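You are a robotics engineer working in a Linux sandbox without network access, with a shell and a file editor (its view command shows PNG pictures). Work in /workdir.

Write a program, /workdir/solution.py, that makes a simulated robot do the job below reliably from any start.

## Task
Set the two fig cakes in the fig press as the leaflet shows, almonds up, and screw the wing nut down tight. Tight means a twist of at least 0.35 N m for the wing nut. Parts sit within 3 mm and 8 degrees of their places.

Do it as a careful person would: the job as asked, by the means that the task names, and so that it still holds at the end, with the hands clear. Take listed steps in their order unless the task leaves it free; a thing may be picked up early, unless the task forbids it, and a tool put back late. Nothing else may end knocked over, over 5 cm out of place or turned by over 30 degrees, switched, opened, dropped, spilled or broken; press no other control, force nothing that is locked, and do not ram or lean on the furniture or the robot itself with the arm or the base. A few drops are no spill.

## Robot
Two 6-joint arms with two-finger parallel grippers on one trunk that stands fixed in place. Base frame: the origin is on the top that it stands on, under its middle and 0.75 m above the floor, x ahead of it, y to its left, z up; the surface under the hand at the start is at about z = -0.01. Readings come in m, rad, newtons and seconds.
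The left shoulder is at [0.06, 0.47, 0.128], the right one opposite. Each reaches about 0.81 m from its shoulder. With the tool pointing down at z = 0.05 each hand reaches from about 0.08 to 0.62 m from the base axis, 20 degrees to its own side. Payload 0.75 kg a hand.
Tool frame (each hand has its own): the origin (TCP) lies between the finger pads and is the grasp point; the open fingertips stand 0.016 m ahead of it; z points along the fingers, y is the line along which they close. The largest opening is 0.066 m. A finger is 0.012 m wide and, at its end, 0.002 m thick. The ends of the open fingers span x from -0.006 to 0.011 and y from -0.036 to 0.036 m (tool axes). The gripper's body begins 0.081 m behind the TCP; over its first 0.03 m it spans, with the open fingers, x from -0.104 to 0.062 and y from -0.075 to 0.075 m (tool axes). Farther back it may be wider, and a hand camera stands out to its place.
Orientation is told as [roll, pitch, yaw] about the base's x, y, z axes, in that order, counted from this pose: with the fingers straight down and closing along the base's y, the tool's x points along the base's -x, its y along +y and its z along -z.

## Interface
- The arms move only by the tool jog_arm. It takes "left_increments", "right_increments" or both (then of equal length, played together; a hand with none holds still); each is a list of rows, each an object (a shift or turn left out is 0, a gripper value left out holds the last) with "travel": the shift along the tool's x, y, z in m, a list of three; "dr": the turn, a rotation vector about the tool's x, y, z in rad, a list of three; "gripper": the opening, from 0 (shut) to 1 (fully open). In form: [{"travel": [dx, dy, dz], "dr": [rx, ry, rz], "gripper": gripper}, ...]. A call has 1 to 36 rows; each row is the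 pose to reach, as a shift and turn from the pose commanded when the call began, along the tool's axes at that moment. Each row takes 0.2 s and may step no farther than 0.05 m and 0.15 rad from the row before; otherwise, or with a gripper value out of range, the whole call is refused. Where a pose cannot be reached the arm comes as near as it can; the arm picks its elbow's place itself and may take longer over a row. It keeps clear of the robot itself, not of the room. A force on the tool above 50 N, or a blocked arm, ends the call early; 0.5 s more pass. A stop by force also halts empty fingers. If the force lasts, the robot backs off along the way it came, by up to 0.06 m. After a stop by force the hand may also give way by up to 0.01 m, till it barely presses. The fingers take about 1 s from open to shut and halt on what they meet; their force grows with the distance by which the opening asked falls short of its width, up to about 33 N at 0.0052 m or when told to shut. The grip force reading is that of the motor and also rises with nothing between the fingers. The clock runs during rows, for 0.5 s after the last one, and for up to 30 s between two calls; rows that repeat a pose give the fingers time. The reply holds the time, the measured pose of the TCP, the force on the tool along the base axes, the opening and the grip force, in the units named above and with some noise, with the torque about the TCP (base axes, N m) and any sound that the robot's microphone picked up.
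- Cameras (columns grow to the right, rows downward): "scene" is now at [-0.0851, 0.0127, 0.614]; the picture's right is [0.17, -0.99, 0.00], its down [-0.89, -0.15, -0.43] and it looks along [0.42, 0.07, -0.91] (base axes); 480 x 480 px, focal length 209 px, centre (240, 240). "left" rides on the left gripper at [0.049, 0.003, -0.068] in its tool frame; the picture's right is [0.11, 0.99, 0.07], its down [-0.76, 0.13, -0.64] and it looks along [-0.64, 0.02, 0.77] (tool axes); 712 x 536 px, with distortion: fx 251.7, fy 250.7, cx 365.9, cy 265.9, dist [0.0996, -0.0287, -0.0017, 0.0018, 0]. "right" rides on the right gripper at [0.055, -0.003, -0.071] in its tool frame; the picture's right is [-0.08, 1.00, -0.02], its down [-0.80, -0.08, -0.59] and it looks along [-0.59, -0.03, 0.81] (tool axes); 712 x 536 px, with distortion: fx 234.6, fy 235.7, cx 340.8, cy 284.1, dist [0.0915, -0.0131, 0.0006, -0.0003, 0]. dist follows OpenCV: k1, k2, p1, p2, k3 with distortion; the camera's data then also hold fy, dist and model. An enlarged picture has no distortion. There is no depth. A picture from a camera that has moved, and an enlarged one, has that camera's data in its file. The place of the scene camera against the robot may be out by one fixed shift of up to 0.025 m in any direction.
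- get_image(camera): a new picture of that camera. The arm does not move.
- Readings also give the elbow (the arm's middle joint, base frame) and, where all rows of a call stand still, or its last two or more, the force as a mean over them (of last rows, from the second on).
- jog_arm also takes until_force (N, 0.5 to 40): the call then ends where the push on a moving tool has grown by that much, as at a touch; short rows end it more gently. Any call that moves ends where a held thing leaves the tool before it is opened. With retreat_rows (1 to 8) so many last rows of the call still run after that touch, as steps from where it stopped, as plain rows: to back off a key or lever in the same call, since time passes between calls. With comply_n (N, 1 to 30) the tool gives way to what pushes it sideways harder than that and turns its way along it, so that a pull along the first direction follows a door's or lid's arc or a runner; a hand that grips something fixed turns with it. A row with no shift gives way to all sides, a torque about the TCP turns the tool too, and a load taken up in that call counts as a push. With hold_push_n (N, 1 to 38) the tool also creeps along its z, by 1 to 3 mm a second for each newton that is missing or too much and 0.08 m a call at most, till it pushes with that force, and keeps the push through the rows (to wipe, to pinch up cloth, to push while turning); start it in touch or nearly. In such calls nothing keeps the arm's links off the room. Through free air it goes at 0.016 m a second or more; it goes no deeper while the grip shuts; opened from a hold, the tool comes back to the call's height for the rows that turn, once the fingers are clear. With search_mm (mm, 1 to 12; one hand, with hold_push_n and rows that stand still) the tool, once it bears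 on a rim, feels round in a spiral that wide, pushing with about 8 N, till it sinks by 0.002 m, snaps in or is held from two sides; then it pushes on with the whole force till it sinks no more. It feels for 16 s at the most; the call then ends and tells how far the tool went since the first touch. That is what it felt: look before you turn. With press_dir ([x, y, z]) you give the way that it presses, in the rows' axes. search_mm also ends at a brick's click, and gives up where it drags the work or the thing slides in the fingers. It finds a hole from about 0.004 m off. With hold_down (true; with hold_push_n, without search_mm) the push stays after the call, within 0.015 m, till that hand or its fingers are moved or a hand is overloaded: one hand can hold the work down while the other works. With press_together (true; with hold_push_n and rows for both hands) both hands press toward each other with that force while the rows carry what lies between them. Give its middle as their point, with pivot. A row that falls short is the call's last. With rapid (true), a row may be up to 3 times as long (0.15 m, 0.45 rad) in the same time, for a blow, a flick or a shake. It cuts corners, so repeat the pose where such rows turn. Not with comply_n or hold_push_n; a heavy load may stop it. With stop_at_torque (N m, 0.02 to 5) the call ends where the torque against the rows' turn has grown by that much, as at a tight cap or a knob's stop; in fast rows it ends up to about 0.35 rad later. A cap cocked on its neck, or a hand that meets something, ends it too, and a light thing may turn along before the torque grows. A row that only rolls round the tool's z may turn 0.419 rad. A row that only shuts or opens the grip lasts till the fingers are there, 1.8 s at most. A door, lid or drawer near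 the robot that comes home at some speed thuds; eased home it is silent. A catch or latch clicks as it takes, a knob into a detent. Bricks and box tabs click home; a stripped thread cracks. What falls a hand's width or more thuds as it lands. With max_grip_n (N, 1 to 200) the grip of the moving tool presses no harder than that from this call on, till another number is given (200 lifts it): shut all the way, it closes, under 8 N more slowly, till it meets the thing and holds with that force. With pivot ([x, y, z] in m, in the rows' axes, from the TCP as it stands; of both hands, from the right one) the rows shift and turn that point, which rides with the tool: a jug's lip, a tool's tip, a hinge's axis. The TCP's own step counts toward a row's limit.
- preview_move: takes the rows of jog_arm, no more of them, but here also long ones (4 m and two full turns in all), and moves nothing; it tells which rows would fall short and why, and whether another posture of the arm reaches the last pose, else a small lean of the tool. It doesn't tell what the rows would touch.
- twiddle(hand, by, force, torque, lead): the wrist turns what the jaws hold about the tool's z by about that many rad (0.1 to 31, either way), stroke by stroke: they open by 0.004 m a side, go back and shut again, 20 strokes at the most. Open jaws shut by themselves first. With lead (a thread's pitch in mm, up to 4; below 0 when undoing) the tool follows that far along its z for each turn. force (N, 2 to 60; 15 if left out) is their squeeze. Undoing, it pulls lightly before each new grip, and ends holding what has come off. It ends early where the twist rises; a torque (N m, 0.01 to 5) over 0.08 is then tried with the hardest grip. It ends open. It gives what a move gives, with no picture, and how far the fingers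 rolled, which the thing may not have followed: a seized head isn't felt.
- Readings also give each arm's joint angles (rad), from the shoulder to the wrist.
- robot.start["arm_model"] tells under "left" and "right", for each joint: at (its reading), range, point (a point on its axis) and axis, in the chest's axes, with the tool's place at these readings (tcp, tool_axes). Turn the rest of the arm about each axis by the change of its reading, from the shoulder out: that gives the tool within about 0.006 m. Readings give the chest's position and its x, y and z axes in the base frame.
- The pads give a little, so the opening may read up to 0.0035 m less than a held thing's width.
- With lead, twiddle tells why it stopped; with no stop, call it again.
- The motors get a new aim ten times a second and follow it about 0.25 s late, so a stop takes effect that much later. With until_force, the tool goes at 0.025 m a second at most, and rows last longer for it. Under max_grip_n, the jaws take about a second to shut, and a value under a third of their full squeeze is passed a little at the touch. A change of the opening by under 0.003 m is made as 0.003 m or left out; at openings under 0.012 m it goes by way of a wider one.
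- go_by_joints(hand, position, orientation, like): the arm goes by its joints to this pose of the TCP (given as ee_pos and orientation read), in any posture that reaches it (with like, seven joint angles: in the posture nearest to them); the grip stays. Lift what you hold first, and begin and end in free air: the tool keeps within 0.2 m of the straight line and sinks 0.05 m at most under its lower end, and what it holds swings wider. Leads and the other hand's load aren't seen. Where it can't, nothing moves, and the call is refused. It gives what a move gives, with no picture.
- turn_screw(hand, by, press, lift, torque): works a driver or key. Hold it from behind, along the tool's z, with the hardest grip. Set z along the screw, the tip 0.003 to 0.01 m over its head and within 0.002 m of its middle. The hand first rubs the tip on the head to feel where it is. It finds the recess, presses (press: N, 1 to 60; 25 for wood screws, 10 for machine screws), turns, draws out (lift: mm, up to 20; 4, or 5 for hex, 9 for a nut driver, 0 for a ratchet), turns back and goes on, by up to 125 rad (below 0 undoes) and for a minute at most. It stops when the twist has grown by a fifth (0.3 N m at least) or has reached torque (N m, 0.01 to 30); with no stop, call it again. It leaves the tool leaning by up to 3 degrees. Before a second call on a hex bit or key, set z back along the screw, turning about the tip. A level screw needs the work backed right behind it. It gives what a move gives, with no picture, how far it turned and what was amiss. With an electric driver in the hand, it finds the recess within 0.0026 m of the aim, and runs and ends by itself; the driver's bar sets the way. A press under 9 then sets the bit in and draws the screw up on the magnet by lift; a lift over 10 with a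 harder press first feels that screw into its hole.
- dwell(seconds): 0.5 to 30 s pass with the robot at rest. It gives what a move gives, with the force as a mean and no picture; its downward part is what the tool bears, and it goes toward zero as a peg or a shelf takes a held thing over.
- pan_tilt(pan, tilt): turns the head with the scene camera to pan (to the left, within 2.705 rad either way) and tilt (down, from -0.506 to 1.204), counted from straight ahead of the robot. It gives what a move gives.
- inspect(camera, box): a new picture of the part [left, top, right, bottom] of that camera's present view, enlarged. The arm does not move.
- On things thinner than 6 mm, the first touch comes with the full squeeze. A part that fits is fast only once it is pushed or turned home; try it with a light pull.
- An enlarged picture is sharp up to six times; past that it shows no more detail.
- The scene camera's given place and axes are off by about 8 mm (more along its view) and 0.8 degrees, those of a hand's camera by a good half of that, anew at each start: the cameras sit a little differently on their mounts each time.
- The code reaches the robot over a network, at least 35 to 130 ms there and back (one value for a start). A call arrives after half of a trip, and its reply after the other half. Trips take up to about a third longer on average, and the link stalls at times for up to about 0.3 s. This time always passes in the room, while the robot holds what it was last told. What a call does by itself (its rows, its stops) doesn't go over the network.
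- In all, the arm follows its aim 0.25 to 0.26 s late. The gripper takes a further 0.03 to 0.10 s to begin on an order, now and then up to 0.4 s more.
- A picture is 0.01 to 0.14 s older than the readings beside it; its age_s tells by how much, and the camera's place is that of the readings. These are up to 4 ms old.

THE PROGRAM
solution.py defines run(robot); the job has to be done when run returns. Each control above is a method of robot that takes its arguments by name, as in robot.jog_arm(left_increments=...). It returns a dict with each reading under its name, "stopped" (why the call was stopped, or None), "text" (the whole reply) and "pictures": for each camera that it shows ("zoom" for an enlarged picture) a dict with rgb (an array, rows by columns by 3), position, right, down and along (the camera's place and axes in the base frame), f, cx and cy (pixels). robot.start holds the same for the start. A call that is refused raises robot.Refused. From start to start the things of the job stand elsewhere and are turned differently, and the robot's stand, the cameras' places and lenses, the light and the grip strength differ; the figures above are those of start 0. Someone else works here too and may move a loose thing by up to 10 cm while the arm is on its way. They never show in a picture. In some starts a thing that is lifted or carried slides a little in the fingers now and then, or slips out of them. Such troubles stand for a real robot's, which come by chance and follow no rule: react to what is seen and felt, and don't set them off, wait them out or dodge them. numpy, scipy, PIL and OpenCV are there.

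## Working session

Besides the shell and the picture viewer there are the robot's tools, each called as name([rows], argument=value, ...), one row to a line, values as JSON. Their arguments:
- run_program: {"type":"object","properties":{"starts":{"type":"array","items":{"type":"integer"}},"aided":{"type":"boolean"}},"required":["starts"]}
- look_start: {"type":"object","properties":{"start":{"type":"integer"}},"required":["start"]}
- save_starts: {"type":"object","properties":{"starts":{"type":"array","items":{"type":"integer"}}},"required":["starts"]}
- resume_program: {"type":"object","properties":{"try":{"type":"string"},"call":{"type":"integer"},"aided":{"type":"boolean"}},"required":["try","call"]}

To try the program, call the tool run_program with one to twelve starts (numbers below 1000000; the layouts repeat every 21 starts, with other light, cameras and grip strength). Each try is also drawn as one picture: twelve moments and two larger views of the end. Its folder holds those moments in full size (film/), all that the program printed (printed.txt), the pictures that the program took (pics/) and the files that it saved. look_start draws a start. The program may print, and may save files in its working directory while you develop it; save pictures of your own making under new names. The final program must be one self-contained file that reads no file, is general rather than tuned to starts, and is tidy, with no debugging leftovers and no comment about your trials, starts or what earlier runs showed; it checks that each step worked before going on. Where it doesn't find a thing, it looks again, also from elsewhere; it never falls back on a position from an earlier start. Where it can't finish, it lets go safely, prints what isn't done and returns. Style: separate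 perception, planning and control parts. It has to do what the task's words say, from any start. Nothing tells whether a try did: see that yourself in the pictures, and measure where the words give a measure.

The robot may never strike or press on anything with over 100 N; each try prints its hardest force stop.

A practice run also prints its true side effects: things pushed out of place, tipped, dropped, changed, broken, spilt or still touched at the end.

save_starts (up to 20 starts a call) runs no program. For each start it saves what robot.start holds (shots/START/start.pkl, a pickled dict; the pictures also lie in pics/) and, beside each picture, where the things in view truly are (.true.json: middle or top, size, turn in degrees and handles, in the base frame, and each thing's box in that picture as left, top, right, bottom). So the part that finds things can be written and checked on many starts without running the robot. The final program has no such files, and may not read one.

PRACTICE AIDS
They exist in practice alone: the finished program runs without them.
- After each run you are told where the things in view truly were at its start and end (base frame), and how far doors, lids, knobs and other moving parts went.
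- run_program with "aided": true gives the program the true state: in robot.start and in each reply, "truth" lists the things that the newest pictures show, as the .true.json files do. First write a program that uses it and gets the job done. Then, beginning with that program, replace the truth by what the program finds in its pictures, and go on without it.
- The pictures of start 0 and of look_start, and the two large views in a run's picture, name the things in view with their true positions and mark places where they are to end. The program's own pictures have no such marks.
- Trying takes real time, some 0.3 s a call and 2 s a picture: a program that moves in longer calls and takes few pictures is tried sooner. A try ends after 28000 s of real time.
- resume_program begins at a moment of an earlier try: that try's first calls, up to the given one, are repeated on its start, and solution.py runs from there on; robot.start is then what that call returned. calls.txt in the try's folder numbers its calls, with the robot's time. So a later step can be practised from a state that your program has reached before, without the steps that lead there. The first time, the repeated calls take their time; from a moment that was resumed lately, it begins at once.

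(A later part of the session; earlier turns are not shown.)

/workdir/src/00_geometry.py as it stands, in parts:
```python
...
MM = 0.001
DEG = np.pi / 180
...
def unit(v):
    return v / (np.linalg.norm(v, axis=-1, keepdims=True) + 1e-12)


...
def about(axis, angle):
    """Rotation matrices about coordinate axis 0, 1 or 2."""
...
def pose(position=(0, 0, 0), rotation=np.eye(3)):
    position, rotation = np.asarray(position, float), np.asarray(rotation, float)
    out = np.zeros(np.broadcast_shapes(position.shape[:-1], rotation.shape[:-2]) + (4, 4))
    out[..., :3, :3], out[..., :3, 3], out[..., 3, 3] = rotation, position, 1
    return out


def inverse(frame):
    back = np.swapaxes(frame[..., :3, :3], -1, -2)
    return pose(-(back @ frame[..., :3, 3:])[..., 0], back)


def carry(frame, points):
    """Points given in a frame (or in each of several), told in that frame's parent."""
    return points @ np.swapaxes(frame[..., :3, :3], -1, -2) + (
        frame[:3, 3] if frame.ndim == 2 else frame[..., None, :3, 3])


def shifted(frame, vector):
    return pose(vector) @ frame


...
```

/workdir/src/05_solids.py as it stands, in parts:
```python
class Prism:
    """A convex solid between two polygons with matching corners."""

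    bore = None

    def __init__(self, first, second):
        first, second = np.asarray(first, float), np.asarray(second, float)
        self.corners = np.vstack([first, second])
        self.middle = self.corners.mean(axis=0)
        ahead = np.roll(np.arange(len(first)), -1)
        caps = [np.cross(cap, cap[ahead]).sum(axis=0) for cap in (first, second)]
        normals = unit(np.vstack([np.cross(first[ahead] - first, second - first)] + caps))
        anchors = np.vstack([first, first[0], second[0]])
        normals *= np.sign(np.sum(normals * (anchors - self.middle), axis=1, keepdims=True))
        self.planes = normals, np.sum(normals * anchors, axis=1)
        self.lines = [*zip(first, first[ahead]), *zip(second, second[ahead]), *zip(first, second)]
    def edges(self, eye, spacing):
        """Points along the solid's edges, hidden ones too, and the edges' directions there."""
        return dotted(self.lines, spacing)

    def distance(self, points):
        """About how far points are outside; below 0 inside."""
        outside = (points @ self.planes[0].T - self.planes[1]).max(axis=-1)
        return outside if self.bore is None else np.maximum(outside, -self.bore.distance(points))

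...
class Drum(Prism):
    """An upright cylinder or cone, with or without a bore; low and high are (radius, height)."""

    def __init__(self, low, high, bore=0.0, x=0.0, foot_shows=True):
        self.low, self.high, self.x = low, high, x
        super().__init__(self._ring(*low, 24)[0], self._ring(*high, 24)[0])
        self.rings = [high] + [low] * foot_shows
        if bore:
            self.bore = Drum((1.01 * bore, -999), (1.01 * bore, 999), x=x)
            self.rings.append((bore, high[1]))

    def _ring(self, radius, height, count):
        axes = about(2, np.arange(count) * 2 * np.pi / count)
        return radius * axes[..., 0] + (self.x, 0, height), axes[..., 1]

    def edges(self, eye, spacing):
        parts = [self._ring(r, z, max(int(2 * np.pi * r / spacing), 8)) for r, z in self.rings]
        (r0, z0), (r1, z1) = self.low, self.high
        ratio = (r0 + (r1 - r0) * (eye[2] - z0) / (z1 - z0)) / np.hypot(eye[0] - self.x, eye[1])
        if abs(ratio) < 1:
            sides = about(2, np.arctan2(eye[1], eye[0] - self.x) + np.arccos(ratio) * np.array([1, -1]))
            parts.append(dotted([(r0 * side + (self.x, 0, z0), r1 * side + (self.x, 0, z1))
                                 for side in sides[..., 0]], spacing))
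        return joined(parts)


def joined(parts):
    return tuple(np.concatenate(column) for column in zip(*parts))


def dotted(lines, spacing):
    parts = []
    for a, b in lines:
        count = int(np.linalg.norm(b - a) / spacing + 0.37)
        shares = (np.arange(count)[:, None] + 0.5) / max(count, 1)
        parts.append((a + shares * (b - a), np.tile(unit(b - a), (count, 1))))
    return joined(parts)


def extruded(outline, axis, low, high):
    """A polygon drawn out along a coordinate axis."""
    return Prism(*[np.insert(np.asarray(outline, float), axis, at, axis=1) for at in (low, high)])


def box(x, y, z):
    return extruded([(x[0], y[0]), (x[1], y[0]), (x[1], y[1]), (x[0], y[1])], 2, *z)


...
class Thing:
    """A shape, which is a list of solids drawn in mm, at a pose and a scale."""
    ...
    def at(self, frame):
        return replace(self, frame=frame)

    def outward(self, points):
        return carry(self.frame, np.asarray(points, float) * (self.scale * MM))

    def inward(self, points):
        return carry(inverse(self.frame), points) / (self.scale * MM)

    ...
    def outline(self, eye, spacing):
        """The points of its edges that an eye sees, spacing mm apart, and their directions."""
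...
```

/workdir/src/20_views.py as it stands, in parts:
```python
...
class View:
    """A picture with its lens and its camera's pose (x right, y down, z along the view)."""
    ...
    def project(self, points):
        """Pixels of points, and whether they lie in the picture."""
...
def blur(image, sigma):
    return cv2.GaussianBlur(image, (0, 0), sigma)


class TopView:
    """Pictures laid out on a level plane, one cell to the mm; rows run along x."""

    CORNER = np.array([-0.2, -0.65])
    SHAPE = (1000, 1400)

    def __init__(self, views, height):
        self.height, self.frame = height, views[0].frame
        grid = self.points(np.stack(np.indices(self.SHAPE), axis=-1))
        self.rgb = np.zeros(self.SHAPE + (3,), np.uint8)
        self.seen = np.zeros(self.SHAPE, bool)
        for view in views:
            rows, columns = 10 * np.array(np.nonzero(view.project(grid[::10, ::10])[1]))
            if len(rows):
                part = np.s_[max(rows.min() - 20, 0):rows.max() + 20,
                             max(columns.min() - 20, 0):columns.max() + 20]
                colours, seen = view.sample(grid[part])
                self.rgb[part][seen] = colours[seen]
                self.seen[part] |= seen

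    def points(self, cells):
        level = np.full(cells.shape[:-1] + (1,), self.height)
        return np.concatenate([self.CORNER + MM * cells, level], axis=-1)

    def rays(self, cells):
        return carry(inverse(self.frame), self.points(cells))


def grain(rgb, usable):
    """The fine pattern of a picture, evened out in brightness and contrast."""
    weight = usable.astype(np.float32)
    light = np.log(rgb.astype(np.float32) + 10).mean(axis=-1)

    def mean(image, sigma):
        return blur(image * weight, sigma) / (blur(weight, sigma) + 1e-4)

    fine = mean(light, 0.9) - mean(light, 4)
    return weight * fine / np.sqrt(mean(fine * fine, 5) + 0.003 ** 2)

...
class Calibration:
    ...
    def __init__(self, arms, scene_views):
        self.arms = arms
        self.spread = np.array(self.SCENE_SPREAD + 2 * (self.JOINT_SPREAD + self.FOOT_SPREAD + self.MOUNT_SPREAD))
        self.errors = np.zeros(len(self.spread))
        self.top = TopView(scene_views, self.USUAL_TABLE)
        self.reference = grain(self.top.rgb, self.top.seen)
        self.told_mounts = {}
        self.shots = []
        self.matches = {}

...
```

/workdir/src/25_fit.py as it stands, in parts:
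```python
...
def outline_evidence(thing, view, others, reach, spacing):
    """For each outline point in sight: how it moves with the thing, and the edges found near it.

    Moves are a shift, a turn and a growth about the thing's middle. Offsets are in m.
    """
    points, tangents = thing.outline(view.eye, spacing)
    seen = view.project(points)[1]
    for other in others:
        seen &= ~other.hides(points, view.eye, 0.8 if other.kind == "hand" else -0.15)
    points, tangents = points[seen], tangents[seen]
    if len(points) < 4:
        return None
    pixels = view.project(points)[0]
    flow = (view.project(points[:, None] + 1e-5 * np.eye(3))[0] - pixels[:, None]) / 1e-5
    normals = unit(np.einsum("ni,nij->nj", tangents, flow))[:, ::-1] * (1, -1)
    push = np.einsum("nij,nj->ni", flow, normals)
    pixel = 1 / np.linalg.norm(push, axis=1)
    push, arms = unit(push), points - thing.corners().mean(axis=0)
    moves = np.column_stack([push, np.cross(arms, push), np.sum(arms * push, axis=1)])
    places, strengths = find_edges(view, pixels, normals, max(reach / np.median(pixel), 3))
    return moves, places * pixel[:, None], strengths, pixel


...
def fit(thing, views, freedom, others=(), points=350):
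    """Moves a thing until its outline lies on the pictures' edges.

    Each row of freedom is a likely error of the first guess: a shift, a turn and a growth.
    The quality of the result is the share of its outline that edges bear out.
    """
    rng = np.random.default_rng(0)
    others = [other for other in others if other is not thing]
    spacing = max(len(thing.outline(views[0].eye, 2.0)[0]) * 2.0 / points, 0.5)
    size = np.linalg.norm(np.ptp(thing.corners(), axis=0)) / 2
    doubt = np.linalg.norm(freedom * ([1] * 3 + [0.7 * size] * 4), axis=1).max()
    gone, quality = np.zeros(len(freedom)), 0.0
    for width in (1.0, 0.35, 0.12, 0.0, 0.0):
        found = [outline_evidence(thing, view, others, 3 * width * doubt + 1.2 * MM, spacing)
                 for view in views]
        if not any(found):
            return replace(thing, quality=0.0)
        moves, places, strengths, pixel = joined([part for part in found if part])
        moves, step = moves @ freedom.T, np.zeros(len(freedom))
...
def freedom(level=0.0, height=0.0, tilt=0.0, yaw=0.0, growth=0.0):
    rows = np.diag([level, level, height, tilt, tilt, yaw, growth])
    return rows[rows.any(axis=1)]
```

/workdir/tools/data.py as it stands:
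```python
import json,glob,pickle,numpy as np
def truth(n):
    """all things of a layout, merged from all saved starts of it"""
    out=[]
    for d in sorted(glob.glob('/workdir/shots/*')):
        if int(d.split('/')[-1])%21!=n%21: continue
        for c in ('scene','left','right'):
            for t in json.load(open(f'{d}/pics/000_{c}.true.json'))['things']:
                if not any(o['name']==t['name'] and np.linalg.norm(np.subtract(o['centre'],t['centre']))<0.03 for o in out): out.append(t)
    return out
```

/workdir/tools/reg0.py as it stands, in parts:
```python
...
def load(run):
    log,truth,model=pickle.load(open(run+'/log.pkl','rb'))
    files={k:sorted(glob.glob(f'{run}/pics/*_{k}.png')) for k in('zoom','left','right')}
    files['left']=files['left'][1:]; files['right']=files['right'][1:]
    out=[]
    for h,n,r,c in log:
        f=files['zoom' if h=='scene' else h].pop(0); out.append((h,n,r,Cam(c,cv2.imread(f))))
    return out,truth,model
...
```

View /workdir/pics/a.png

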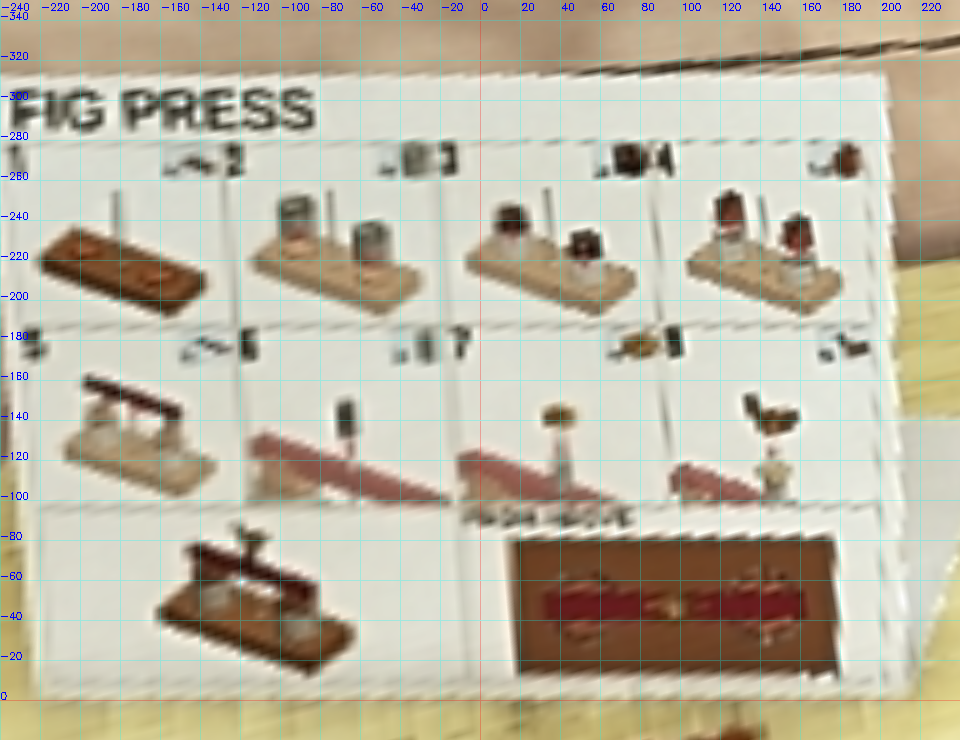

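```bash
cd /workdir && python3 - <<'E'
p='src/05_solids.py'; s=open(p).read()
s=s.replace('''    """A convex solid between two polygons with matching corners."""

    bore = None

    def __init__(self, first, second):
        first, second = np.asarray(first, float), np.asarray(second, float)
''','''    """A convex solid between two polygons with matching corners; marks are lines drawn on it."""

    bore = None

    def __init__(self, first, second, marks=()):
        first, second = np.asarray(first, float), np.asarray(second, float)
        self.marks = list(marks)
''')
s=s.replace("return dotted(self.lines, spacing)","return dotted(self.lines + self.marks, spacing)")
s=s.replace("x=0.0, foot_shows=True):","x=0.0, foot_shows=True, marks=()):").replace("self._ring(*high, 24)[0])","self._ring(*high, 24)[0], marks)")
s=s.replace("self.rings.append((bore, high[1]))","self.rings += [(bore, height) for _, height in self.rings]")
a=s.index("        if abs(ratio) < 1:"); b=s.index("def joined")
s=s[:a]+'''        sides = about(2, np.arctan2(eye[1], eye[0] - self.x) + np.arccos(np.clip(ratio, -1, 1)) * SIDES)
        flanks = [(r0 * side + (self.x, 0, z0), r1 * side + (self.x, 0, z1)) for side in sides[..., 0]]
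        return joined(parts + [dotted(flanks * int(abs(ratio) < 1) + self.marks, spacing)])


'''+s[b:]
a=s.index("def dotted"); b=s.index("def extruded")
s=s[:a]+'''def dotted(lines, spacing):
    """Evenly spaced points along a list of lines, and the lines' directions there."""
    starts, ends = np.reshape(lines, (-1, 2, 3)).swapaxes(0, 1)
    reached = np.cumsum(np.linalg.norm(ends - starts, axis=1))
    marks = np.arange(spacing / 2, reached.max(initial=0), spacing)
    line = np.searchsorted(reached, marks)
    directions = unit(ends - starts)[line]
    return ends[line] - directions * (reached[line] - marks)[:, None], directions


def loop(points):
    return list(zip(points, np.roll(points, -1, axis=0)))


'''+s[b:]
s=s.replace('''def extruded(outline, axis, low, high):''','''def extruded(outline, axis, low, high, marks=()):''').replace("for at in (low, high)])","for at in (low, high)], marks)")
s=s.replace('''def box(x, y, z):''','''def box(x, y, z, marks=()):''').replace("2, *z)","2, *z, marks)")
s=s.replace('''    def distance(self, points):
        local =''','''    def middle(self):
        corners = np.vstack([solid.corners for solid in self.solids])
        return self.outward((corners.min(axis=0) + corners.max(axis=0)) / 2)

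    def radius(self):
        return np.linalg.norm(self.corners() - self.middle(), axis=1).max()

    def distance(self, points):
        local =''')
open(p,'w').write(s)
p='src/00_geometry.py'; s=open(p).read()
s=s.replace('UP = np','SIDES = np.array([1, -1])\nUP = np')
open(p,'w').write(s)
p='src/25_fit.py'; s=open(p).read()
s=s.replace("thing.corners().mean(axis=0)","thing.middle()").replace('''    size = np.linalg.norm(np.ptp(thing.corners(), axis=0)) / 2
''','').replace("0.7 * size","0.7 * thing.radius()")
open(p,'w').write(s)
p='src/20_views.py'; s=open(p).read()
s=s.replace("self.height, self.frame = height, views[0].frame","self.views, self.height, self.frame = views, height, views[0].frame")
s=s.replace('''        self.seen = np.zeros(self.SHAPE, bool)
        for view in views:''','''        self.source = np.zeros(self.SHAPE, np.uint8)
        for number, view in enumerate(views, 1):''').replace('''                self.seen[part] |= seen
''','''                self.source[part][seen] = number
''').replace("self.top.seen","self.top.source > 0")
s=s.replace('''        return carry(inverse(self.frame), self.points(cells))
''','''        return carry(inverse(self.frame), self.points(cells))

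    @cached_property
    def edges(self):
        """How strong an edge runs through each cell, for each of WAYS directions."""
        light = blur(np.log(self.rgb.astype(np.float32) + 20), 0.8)
        dx, dy = [cv2.Sobel(light, -1, 1 - rows, rows, scale=1 / 8) for rows in (1, 0)]
        cos, sin = np.sum(dy * dy - dx * dx, axis=-1), -2 * np.sum(dx * dy, axis=-1)
        step, way = np.hypot(cos, sin) ** 0.5, np.arctan2(sin, cos) / 2
        seams = cv2.morphologyEx(self.source, cv2.MORPH_GRADIENT, np.ones((7, 7))) > 0
        strength = ~seams * step / (step + 0.04)
        return [strength * np.cos(way - k * np.pi / self.WAYS) ** 8 for k in range(self.WAYS)]
''').replace("    SHAPE = (1000, 1400)\n","    SHAPE = (1000, 1400)\n    WAYS = 8\n")
open(p,'w').write(s)
E
cat > src/10_parts.py <<'E'
# ======================================================================================
# The things of the job, drawn in mm at their nominal size, each with its foot at z = 0
# ======================================================================================

def mirrored(outline):
    return [np.array(outline) * (side, 1) for side in SIDES]


def oval(x, z, long, short):
    angles = np.arange(16) * np.pi / 8
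    return np.column_stack([x + long * np.cos(angles), short * np.sin(angles), np.full(16, z)])


def leaflet_frame(left, right, low, high):
    slope = np.array([0, np.sin(28 * DEG), np.cos(28 * DEG)])
    return loop([(x, -0.2, 0) + up * slope
                 for x, up in ((left, low), (right, low), (right, high), (left, high))])


PLATE_TOP, BOSS_TOP, BOSS_X, STUD_TOP = 24, 34, 70, 167.5
STUD_TIP = [Drum((4, 133), (4, STUD_TOP - 3), foot_shows=False),
            Drum((4, STUD_TOP - 3), (2.7, STUD_TOP), foot_shows=False)]
ALMONDS = [line for axes in about(2, np.arange(5) * 72 * DEG)
           for line in loop(oval(13.5, 26.8, 5.8, 3.4) @ axes.T)]

SHAPES = {
    "base": [box((-125, 125), (-54.5, 54.5), (0, PLATE_TOP)),
             *[Drum((26.5, PLATE_TOP), (25.3, BOSS_TOP), x=x, foot_shows=False) for x in BOSS_X * SIDES],
             Drum((11.3, PLATE_TOP), (11.3, 30), foot_shows=False),
             Drum((3.8, 30), (3.8, 133), foot_shows=False), *STUD_TIP],
    "mould": [Drum((29.4, 0), (29.4, 48), bore=27)],
    "cake": [Drum((25, 0), (25, 24)), Drum((25, 24), (23, 26.2), foot_shows=False, marks=ALMONDS)],
    "follower": [Drum((25.5, 0), (25.5, 17)), box((-15, 15), (-10.5, 10.5), (17, 32)),
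                 *[extruded(cheek, 0, -15, 15) for cheek in mirrored(
                     [(10.4, 17), (19.9, 17), (19.9, 44.5), (18.4, 46), (11.9, 46), (10.4, 44.5)])]],
    "bar": [box((-100, 100), (-10, 10), (0, 18), loop(oval(0, 18, 4.7, 4.7)) + loop(oval(0, 0, 4.7, 4.7)))],
    "spring": [Drum((8.7, 0), (8.7, 30), bore=4.7)],
    "washer": [Drum((13, 0), (13, 5), bore=4.5)],
    "nut": [Drum((10.3, 0), (9, 14.7), bore=4.3),
            *[extruded(wing, 1, -1.65, 1.65) for wing in mirrored(
                [(8, 3.2), (19.2, 5.5), (27, 16.7), (24.5, 26), (15.8, 26), (8, 11.3)])]],
    "peg board": [box((-100, 100), (-40, 40), (0, 8))],
    "fig board": [box((-85, 85), (-44.5, 44.5), (0, 10))],
    "leaflet": [extruded([(0, 0), (192, 0), (141.4, 266)], 0, -210, 210,
                         leaflet_frame(-203, 0, 8, 94) + leaflet_frame(23.5, 179, 12.7, 78)
                         + leaflet_frame(-102, 102, 94, 182))],
}

# The turn about its own z after which a thing looks the same again; 0 for round things.
PERIODS = {"base": np.pi, "mould": 0, "cake": 72 * DEG, "follower": np.pi, "bar": np.pi, "spring": 0,
           "washer": 0, "nut": np.pi, "peg board": np.pi, "fig board": np.pi, "leaflet": 2 * np.pi}


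def finger_pieces(width, first, second):
    """Both fingers between two cuts, each given as x from, x to, inner y, outer y and z."""
    def cut(side, x0, x1, inner, outer, z):
        return [(x, side * (width / MM / 2 + y), z)
                for x, y in ((x0, inner), (x1, inner), (x1, outer), (x0, outer))]

    return [Prism(cut(side, *first), cut(side, *second)) for side in SIDES]


FINGER_TIP, FINGER_KNUCKLE, FINGER_ROOT = (
    (-1.3, 8.7, 0, 0.2, 16), (-18.2, 17.6, 4.6, 23.6, -31), (-30, 33, 7.8, 25.5, -64))
HAND_BODY = [box((-36, 20), (-74, 74), (-100, -64)), box((40, 64), (-12, 12), (-95, -64)),
             box((-108, -36), (-25, 25), (-135, -81)), Drum((42, -230), (42, -100))]


def hand_shape(width):
    return (finger_pieces(width, FINGER_TIP, FINGER_KNUCKLE)
            + finger_pieces(width, FINGER_KNUCKLE, FINGER_ROOT) + HAND_BODY)


E
cat > src/27_search.py <<'E'
# ======================================================================================
# Perception: searching the table for a thing
# ======================================================================================

def spread_edges(top, cells):
    """The top view's edges, widened by so many cells, less what is usual around them."""
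    disc = cv2.getStructuringElement(cv2.MORPH_ELLIPSE, (2 * int(cells / 2) + 1,) * 2)
    wide = [blur(cv2.dilate(edges, disc), 0.4 * cells) for edges in top.edges]
    return np.array([edges - 0.7 * cv2.blur(edges, (int(10 * cells),) * 2) for edges in wide])


def likely_places(top, poses, area, stride):
    """Slides a thing, in each of some poses, over an area; the best places, block by block."""
    edges, eye, found = spread_edges(top, stride / MM), top.frame[:3, 3], []
    lines = [np.arange(low, high, stride) for low, high in np.transpose(area)]
    blocks = [np.array_split(line, len(line) // 64 + 1) for line in lines]
    for xs, ys, thing in itertools.product(*blocks, poses):
        centre = np.array([xs.mean(), ys.mean(), 0])
        points, tangents = thing.outline(eye - centre, 2.2 * stride / MM)
        gain = (eye[2] - top.height) / (eye[2] - points[:, 2:])
        rays = points + centre - eye
        flat = tangents - rays * tangents[:, 2:] / rays[:, 2:]
        ways = np.round(np.arctan2(flat[:, 1], flat[:, 0]) * top.WAYS / np.pi).astype(int) % top.WAYS
        rows, columns = [
            np.clip((eye[i] + gain * (line + points[:, i, None] - eye[i]) - top.CORNER[i]) / MM + 0.5,
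                    0, top.SHAPE[i] - 1).astype(int) for i, line in enumerate((xs, ys))]
        cells = ((ways[:, None] * top.SHAPE[0] + rows) * top.SHAPE[1])[:, :, None] + columns[:, None]
        scores = edges.take(cells).mean(axis=0)
        for _ in range(2):
            i, j = np.unravel_index(scores.argmax(), scores.shape)
            found.append((scores[i, j], thing, (xs[i], ys[j], 0)))
            scores[max(i - 8, 0):i + 9, max(j - 8, 0):j + 9] = -1
    for score, thing, place in sorted(found, key=lambda item: -item[0]):
        yield replace(thing, frame=shifted(thing.frame, place), quality=score)


def overlap(a, b):
    """Whether two things would have to stand in one another."""
    return any(np.all(np.abs(one.inward(other.middle()) - one.inward(one.middle()))
                      < np.ptp(one.inward(one.corners()), axis=0) / 2 + 2) for one, other in ((a, b), (b, a)))


def views_of(thing, views):
    points = np.vstack([thing.outline(views[0].eye, 10.0)[0], thing.middle()])
    return [view for view in views if view.project(points)[1].any()]


def search(top, models, area, known=(), tries=5, growth=0.0):
    """Looks for any of some models, each resting at x = y = 0, under all turns; best first."""
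    radius = models[0].radius()
    stride = max(1.5 * MM, 0.042 * radius + 0.6 * MM)
    poses = []
    for model in models:
        period = PERIODS[model.kind] if abs(model.frame[2, 2]) > 0.99 else 2 * np.pi
        yaws = np.linspace(0, period, int(period * radius / (1.7 * stride)) + 1, endpoint=False)
        poses += [model.at(frame) for frame in pose(rotation=about(2, yaws)) @ model.frame]
    guesses = []
    for guess in likely_places(top, poses, area, stride):
        near = [other for other in guesses if np.linalg.norm(other.middle() - guess.middle()) < radius / 2]
        if not near and not any(overlap(guess, other) for other in known):
            guesses.append(guess)
        if len(guesses) == tries:
            break
    doubt = freedom(level=0.7 * stride, yaw=stride / radius, growth=growth)
    found = [fit(guess, views_of(guess, top.views), doubt, known, points=200) for guess in guesses]
    for a, b in zip(found, guesses): a.raw = b.quality
    return sorted(found, key=lambda thing: -thing.quality)


E
./build.sh exp/common.py
cat > /tmp/s.py <<'E'
import sys; sys.path[:0]=['/workdir','/workdir/tools']
from solution import *
from mont import mont
import data
N={'base':'press base','mould':'steel mould','cake':'fig cake','follower':'wooden follower','bar':'press bar','spring':'press spring','washer':'brass washer','nut':'wing nut'}
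for r in sys.argv[1:]:
    S=pickle.load(open(f'runs/{r}/save.pkl','rb')); M,cam,table=pickle.load(open(f'/tmp/cal_{r}.pkl','rb'))
    TT=data.truth(int(r.split('start')[1])); top=TopView([View(p,cam) for p in S['tiles']],table); area=[(-.08,-.5),(.62,.55)]
    known=[]; sc=1; print(r)
    for k,n,z in (('base',1,0),('leaflet',1,0),('bar',1,0),('mould',2,0),('cake',2,10),('follower',2,0),('nut',1,8),('washer',1,20),('spring',1,8),('peg board',1,0),('fig board',1,0)):
        t0=time.process_time(); free=k in('base','leaflet','fig board')
        F=search(top,[Thing(k,SHAPES[k],pose([0,0,table+z*MM*sc]),s) for s in ((.94,.98,1.02,1.06) if free else (sc,))],area,known if 'board' not in k else known[:2],n+3,0.02*free)
        tr=[t for t in TT if t['name']==N.get(k,k)]
        print('  %-9s'%k,' | '.join('q%.2f r%.2f d%.0f'%(f.quality,f.raw,min(np.linalg.norm(f.middle()[:2]-t['centre'][:2]) for t in tr)/MM) for f in F),'cpu %.1f'%(time.process_time()-t0), '%.3f %.3f'%(F[0].scale,tr[0]['size'][0]/.25) if k=='base' else '')
        if k=='base': sc=F[0].scale
        known+=F[:n]
E
export OMP_NUM_THREADS=1 OPENBLAS_NUM_THREADS=1; (python3 /tmp/s.py 007_start8 007_start9 > /tmp/o1 2>&1 & python3 /tmp/s.py 007_start10 010_start19 >/tmp/o2 2>&1; wait; cat /tmp/o1 /tmp/o2)
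```

```text
007_start8
  base      q0.63 r0.45 d1 | q0.24 r0.25 d520 | q0.18 r0.26 d366 | q0.15 r0.25 d192 cpu 3.8 0.947 0.944
  leaflet   q0.63 r0.27 d678 | q0.47 r0.29 d8 | q0.15 r0.28 d795 | q0.15 r0.29 d467 cpu 2.2 
  bar       q0.84 r0.47 d1 | q0.56 r0.32 d469 | q0.29 r0.32 d356 | q0.25 r0.33 d553 cpu 0.7 
  mould     q0.60 r0.36 d1 | q0.56 r0.45 d1 | q0.23 r0.19 d299 | q0.21 r0.22 d32 | q0.14 r0.19 d435 cpu 0.6 
  cake      q0.32 r0.21 d132 | q0.29 r0.18 d465 | q0.22 r0.17 d206 | q0.21 r0.15 d189 | q0.16 r0.15 d115 cpu 1.5 
  follower  q0.28 r0.21 d359 | q0.27 r0.19 d367 | q0.22 r0.20 d387 | q0.20 r0.19 d373 | q0.11 r0.18 d355 cpu 2.9 
  nut       q0.54 r0.24 d2 | q0.30 r0.22 d505 | q0.25 r0.22 d371 | q0.22 r0.21 d832 cpu 2.1 
  washer    q0.68 r0.39 d2 | q0.28 r0.23 d137 | q0.25 r0.21 d214 | q0.23 r0.23 d255 cpu 0.4 
  spring    q0.47 r0.24 d2 | q0.37 r0.27 d533 | q0.37 r0.27 d505 | q0.33 r0.27 d269 cpu 0.5 
  peg board q0.97 r0.37 d645 | q0.97 r0.37 d586 | q0.62 r0.35 d823 | q0.49 r0.34 d393 cpu 0.5 
  fig board q0.43 r0.35 d366 | q0.00 r0.41 d1 | q0.00 r0.38 d133 | q0.00 r0.37 d100 cpu 1.4 
007_start9
  base      q0.59 r0.39 d2 | q0.21 r0.23 d389 | q0.16 r0.22 d349 | q0.16 r0.25 d551 cpu 3.1 1.013 1.012
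  leaflet   q0.31 r0.27 d697 | q0.27 r0.27 d786 | q0.13 r0.26 d724 | q0.11 r0.27 d823 cpu 1.5 
  bar       q0.84 r0.51 d1 | q0.56 r0.34 d554 | q0.31 r0.34 d537 | q0.28 r0.32 d554 cpu 0.5 
  mould     q0.55 r0.48 d2 | q0.45 r0.42 d1 | q0.26 r0.21 d342 | q0.20 r0.21 d508 | q0.16 r0.21 d603 cpu 0.4 
  cake      q0.70 r0.43 d3 | q0.68 r0.38 d4 | q0.30 r0.23 d137 | q0.22 r0.15 d598 | q0.20 r0.15 d522 cpu 1.1 
  follower  q0.53 r0.38 d3 | q0.38 r0.21 d434 | q0.31 r0.25 d346 | q0.31 r0.23 d373 | q0.29 r0.22 d336 cpu 2.6 
  nut       q0.62 r0.34 d2 | q0.34 r0.23 d332 | q0.32 r0.22 d613 | q0.29 r0.22 d301 cpu 1.9 
  washer    q0.61 r0.33 d2 | q0.28 r0.20 d85 | q0.26 r0.20 d187 | q0.22 r0.18 d148 cpu 0.4 
  spring    q0.56 r0.38 d2 | q0.38 r0.29 d541 | q0.31 r0.21 d127 | q0.22 r0.21 d206 cpu 0.3 
  peg board q0.46 r0.42 d4 | q0.44 r0.35 d726 | q0.38 r0.33 d652 | q0.36 r0.35 d509 cpu 0.5 
  fig board q0.56 r0.37 d600 | q0.50 r0.38 d1 | q0.40 r0.35 d279 | q0.33 r0.33 d700 cpu 1.2 
007_start10
  base      q0.63 r0.45 d9 | q0.31 r0.25 d320 | q0.22 r0.24 d465 | q0.17 r0.26 d504 cpu 3.3 1.076 1.072
  leaflet   q0.51 r0.27 d402 | q0.45 r0.36 d15 | q0.18 r0.27 d222 | q0.15 r0.31 d349 cpu 1.8 
  bar       q0.57 r0.38 d392 | q0.38 r0.31 d398 | q0.37 r0.29 d505 | q0.30 r0.30 d458 cpu 0.7 
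  mould     q0.55 r0.40 d8 | q0.48 r0.39 d9 | q0.24 r0.22 d304 | q0.23 r0.24 d277 | q0.21 r0.21 d22 cpu 0.5 
  cake      q0.71 r0.40 d9 | q0.64 r0.40 d9 | q0.25 r0.17 d295 | q0.25 r0.17 d486 | q0.16 r0.15 d423 cpu 1.4 
  follower  q0.44 r0.33 d8 | q0.26 r0.26 d170 | q0.22 r0.23 d181 | q0.20 r0.23 d323 | q0.17 r0.23 d202 cpu 2.5 
  nut       q0.62 r0.33 d6 | q0.30 r0.23 d346 | q0.27 r0.22 d159 | q0.18 r0.22 d783 cpu 1.6 
  washer    q0.68 r0.50 d7 | q0.33 r0.23 d721 | q0.22 r0.21 d848 | q0.21 r0.22 d82 cpu 0.4 
  spring    q0.62 r0.41 d7 | q0.34 r0.27 d179 | q0.33 r0.27 d635 | q0.27 r0.25 d235 cpu 0.3 
  peg board q0.48 r0.43 d4 | q0.44 r0.35 d555 | q0.38 r0.32 d580 | q0.36 r0.32 d71 cpu 0.5 
  fig board q0.69 r0.42 d525 | q0.61 r0.37 d574 | q0.45 r0.36 d172 | q0.41 r0.36 d9 cpu 1.5 
010_start19
  base      q0.58 r0.42 d1 | q0.29 r0.23 d514 | q0.15 r0.26 d447 | q0.14 r0.23 d303 cpu 3.0 0.996 0.996
  leaflet   q0.51 r0.27 d6 | q0.43 r0.36 d766 | q0.40 r0.31 d889 | q0.34 r0.30 d548 cpu 1.4 
  bar       q0.82 r0.46 d2 | q0.36 r0.33 d298 | q0.35 r0.32 d663 | q0.31 r0.32 d558 cpu 0.6 
  mould     q0.64 r0.41 d2 | q0.62 r0.43 d2 | q0.20 r0.21 d451 | q0.20 r0.19 d43 | q0.18 r0.23 d407 cpu 0.5 
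  cake      q0.75 r0.41 d6 | q0.75 r0.48 d5 | q0.33 r0.21 d285 | q0.30 r0.21 d115 | q0.25 r0.17 d17 cpu 1.4 
  follower  q0.52 r0.38 d4 | q0.51 r0.38 d4 | q0.30 r0.21 d291 | q0.24 r0.22 d638 | q0.23 r0.22 d19 cpu 2.9 
  nut       q0.63 r0.35 d3 | q0.37 r0.22 d361 | q0.34 r0.21 d403 | q0.29 r0.22 d154 cpu 2.0 
  washer    q0.72 r0.48 d2 | q0.28 r0.20 d331 | q0.21 r0.19 d91 | q0.16 r0.18 d70 cpu 0.4 
  spring    q0.63 r0.35 d1 | q0.37 r0.24 d282 | q0.23 r0.23 d308 | q0.23 r0.24 d259 cpu 0.3 
  peg board q0.54 r0.49 d2 | q0.34 r0.44 d664 | q0.31 r0.37 d648 | q0.25 r0.38 d88 cpu 0.6 
  fig board q0.53 r0.43 d516 | q0.50 r0.39 d474 | q0.42 r0.37 d482 | q0.35 r0.39 d635 cpu 1.3 
```

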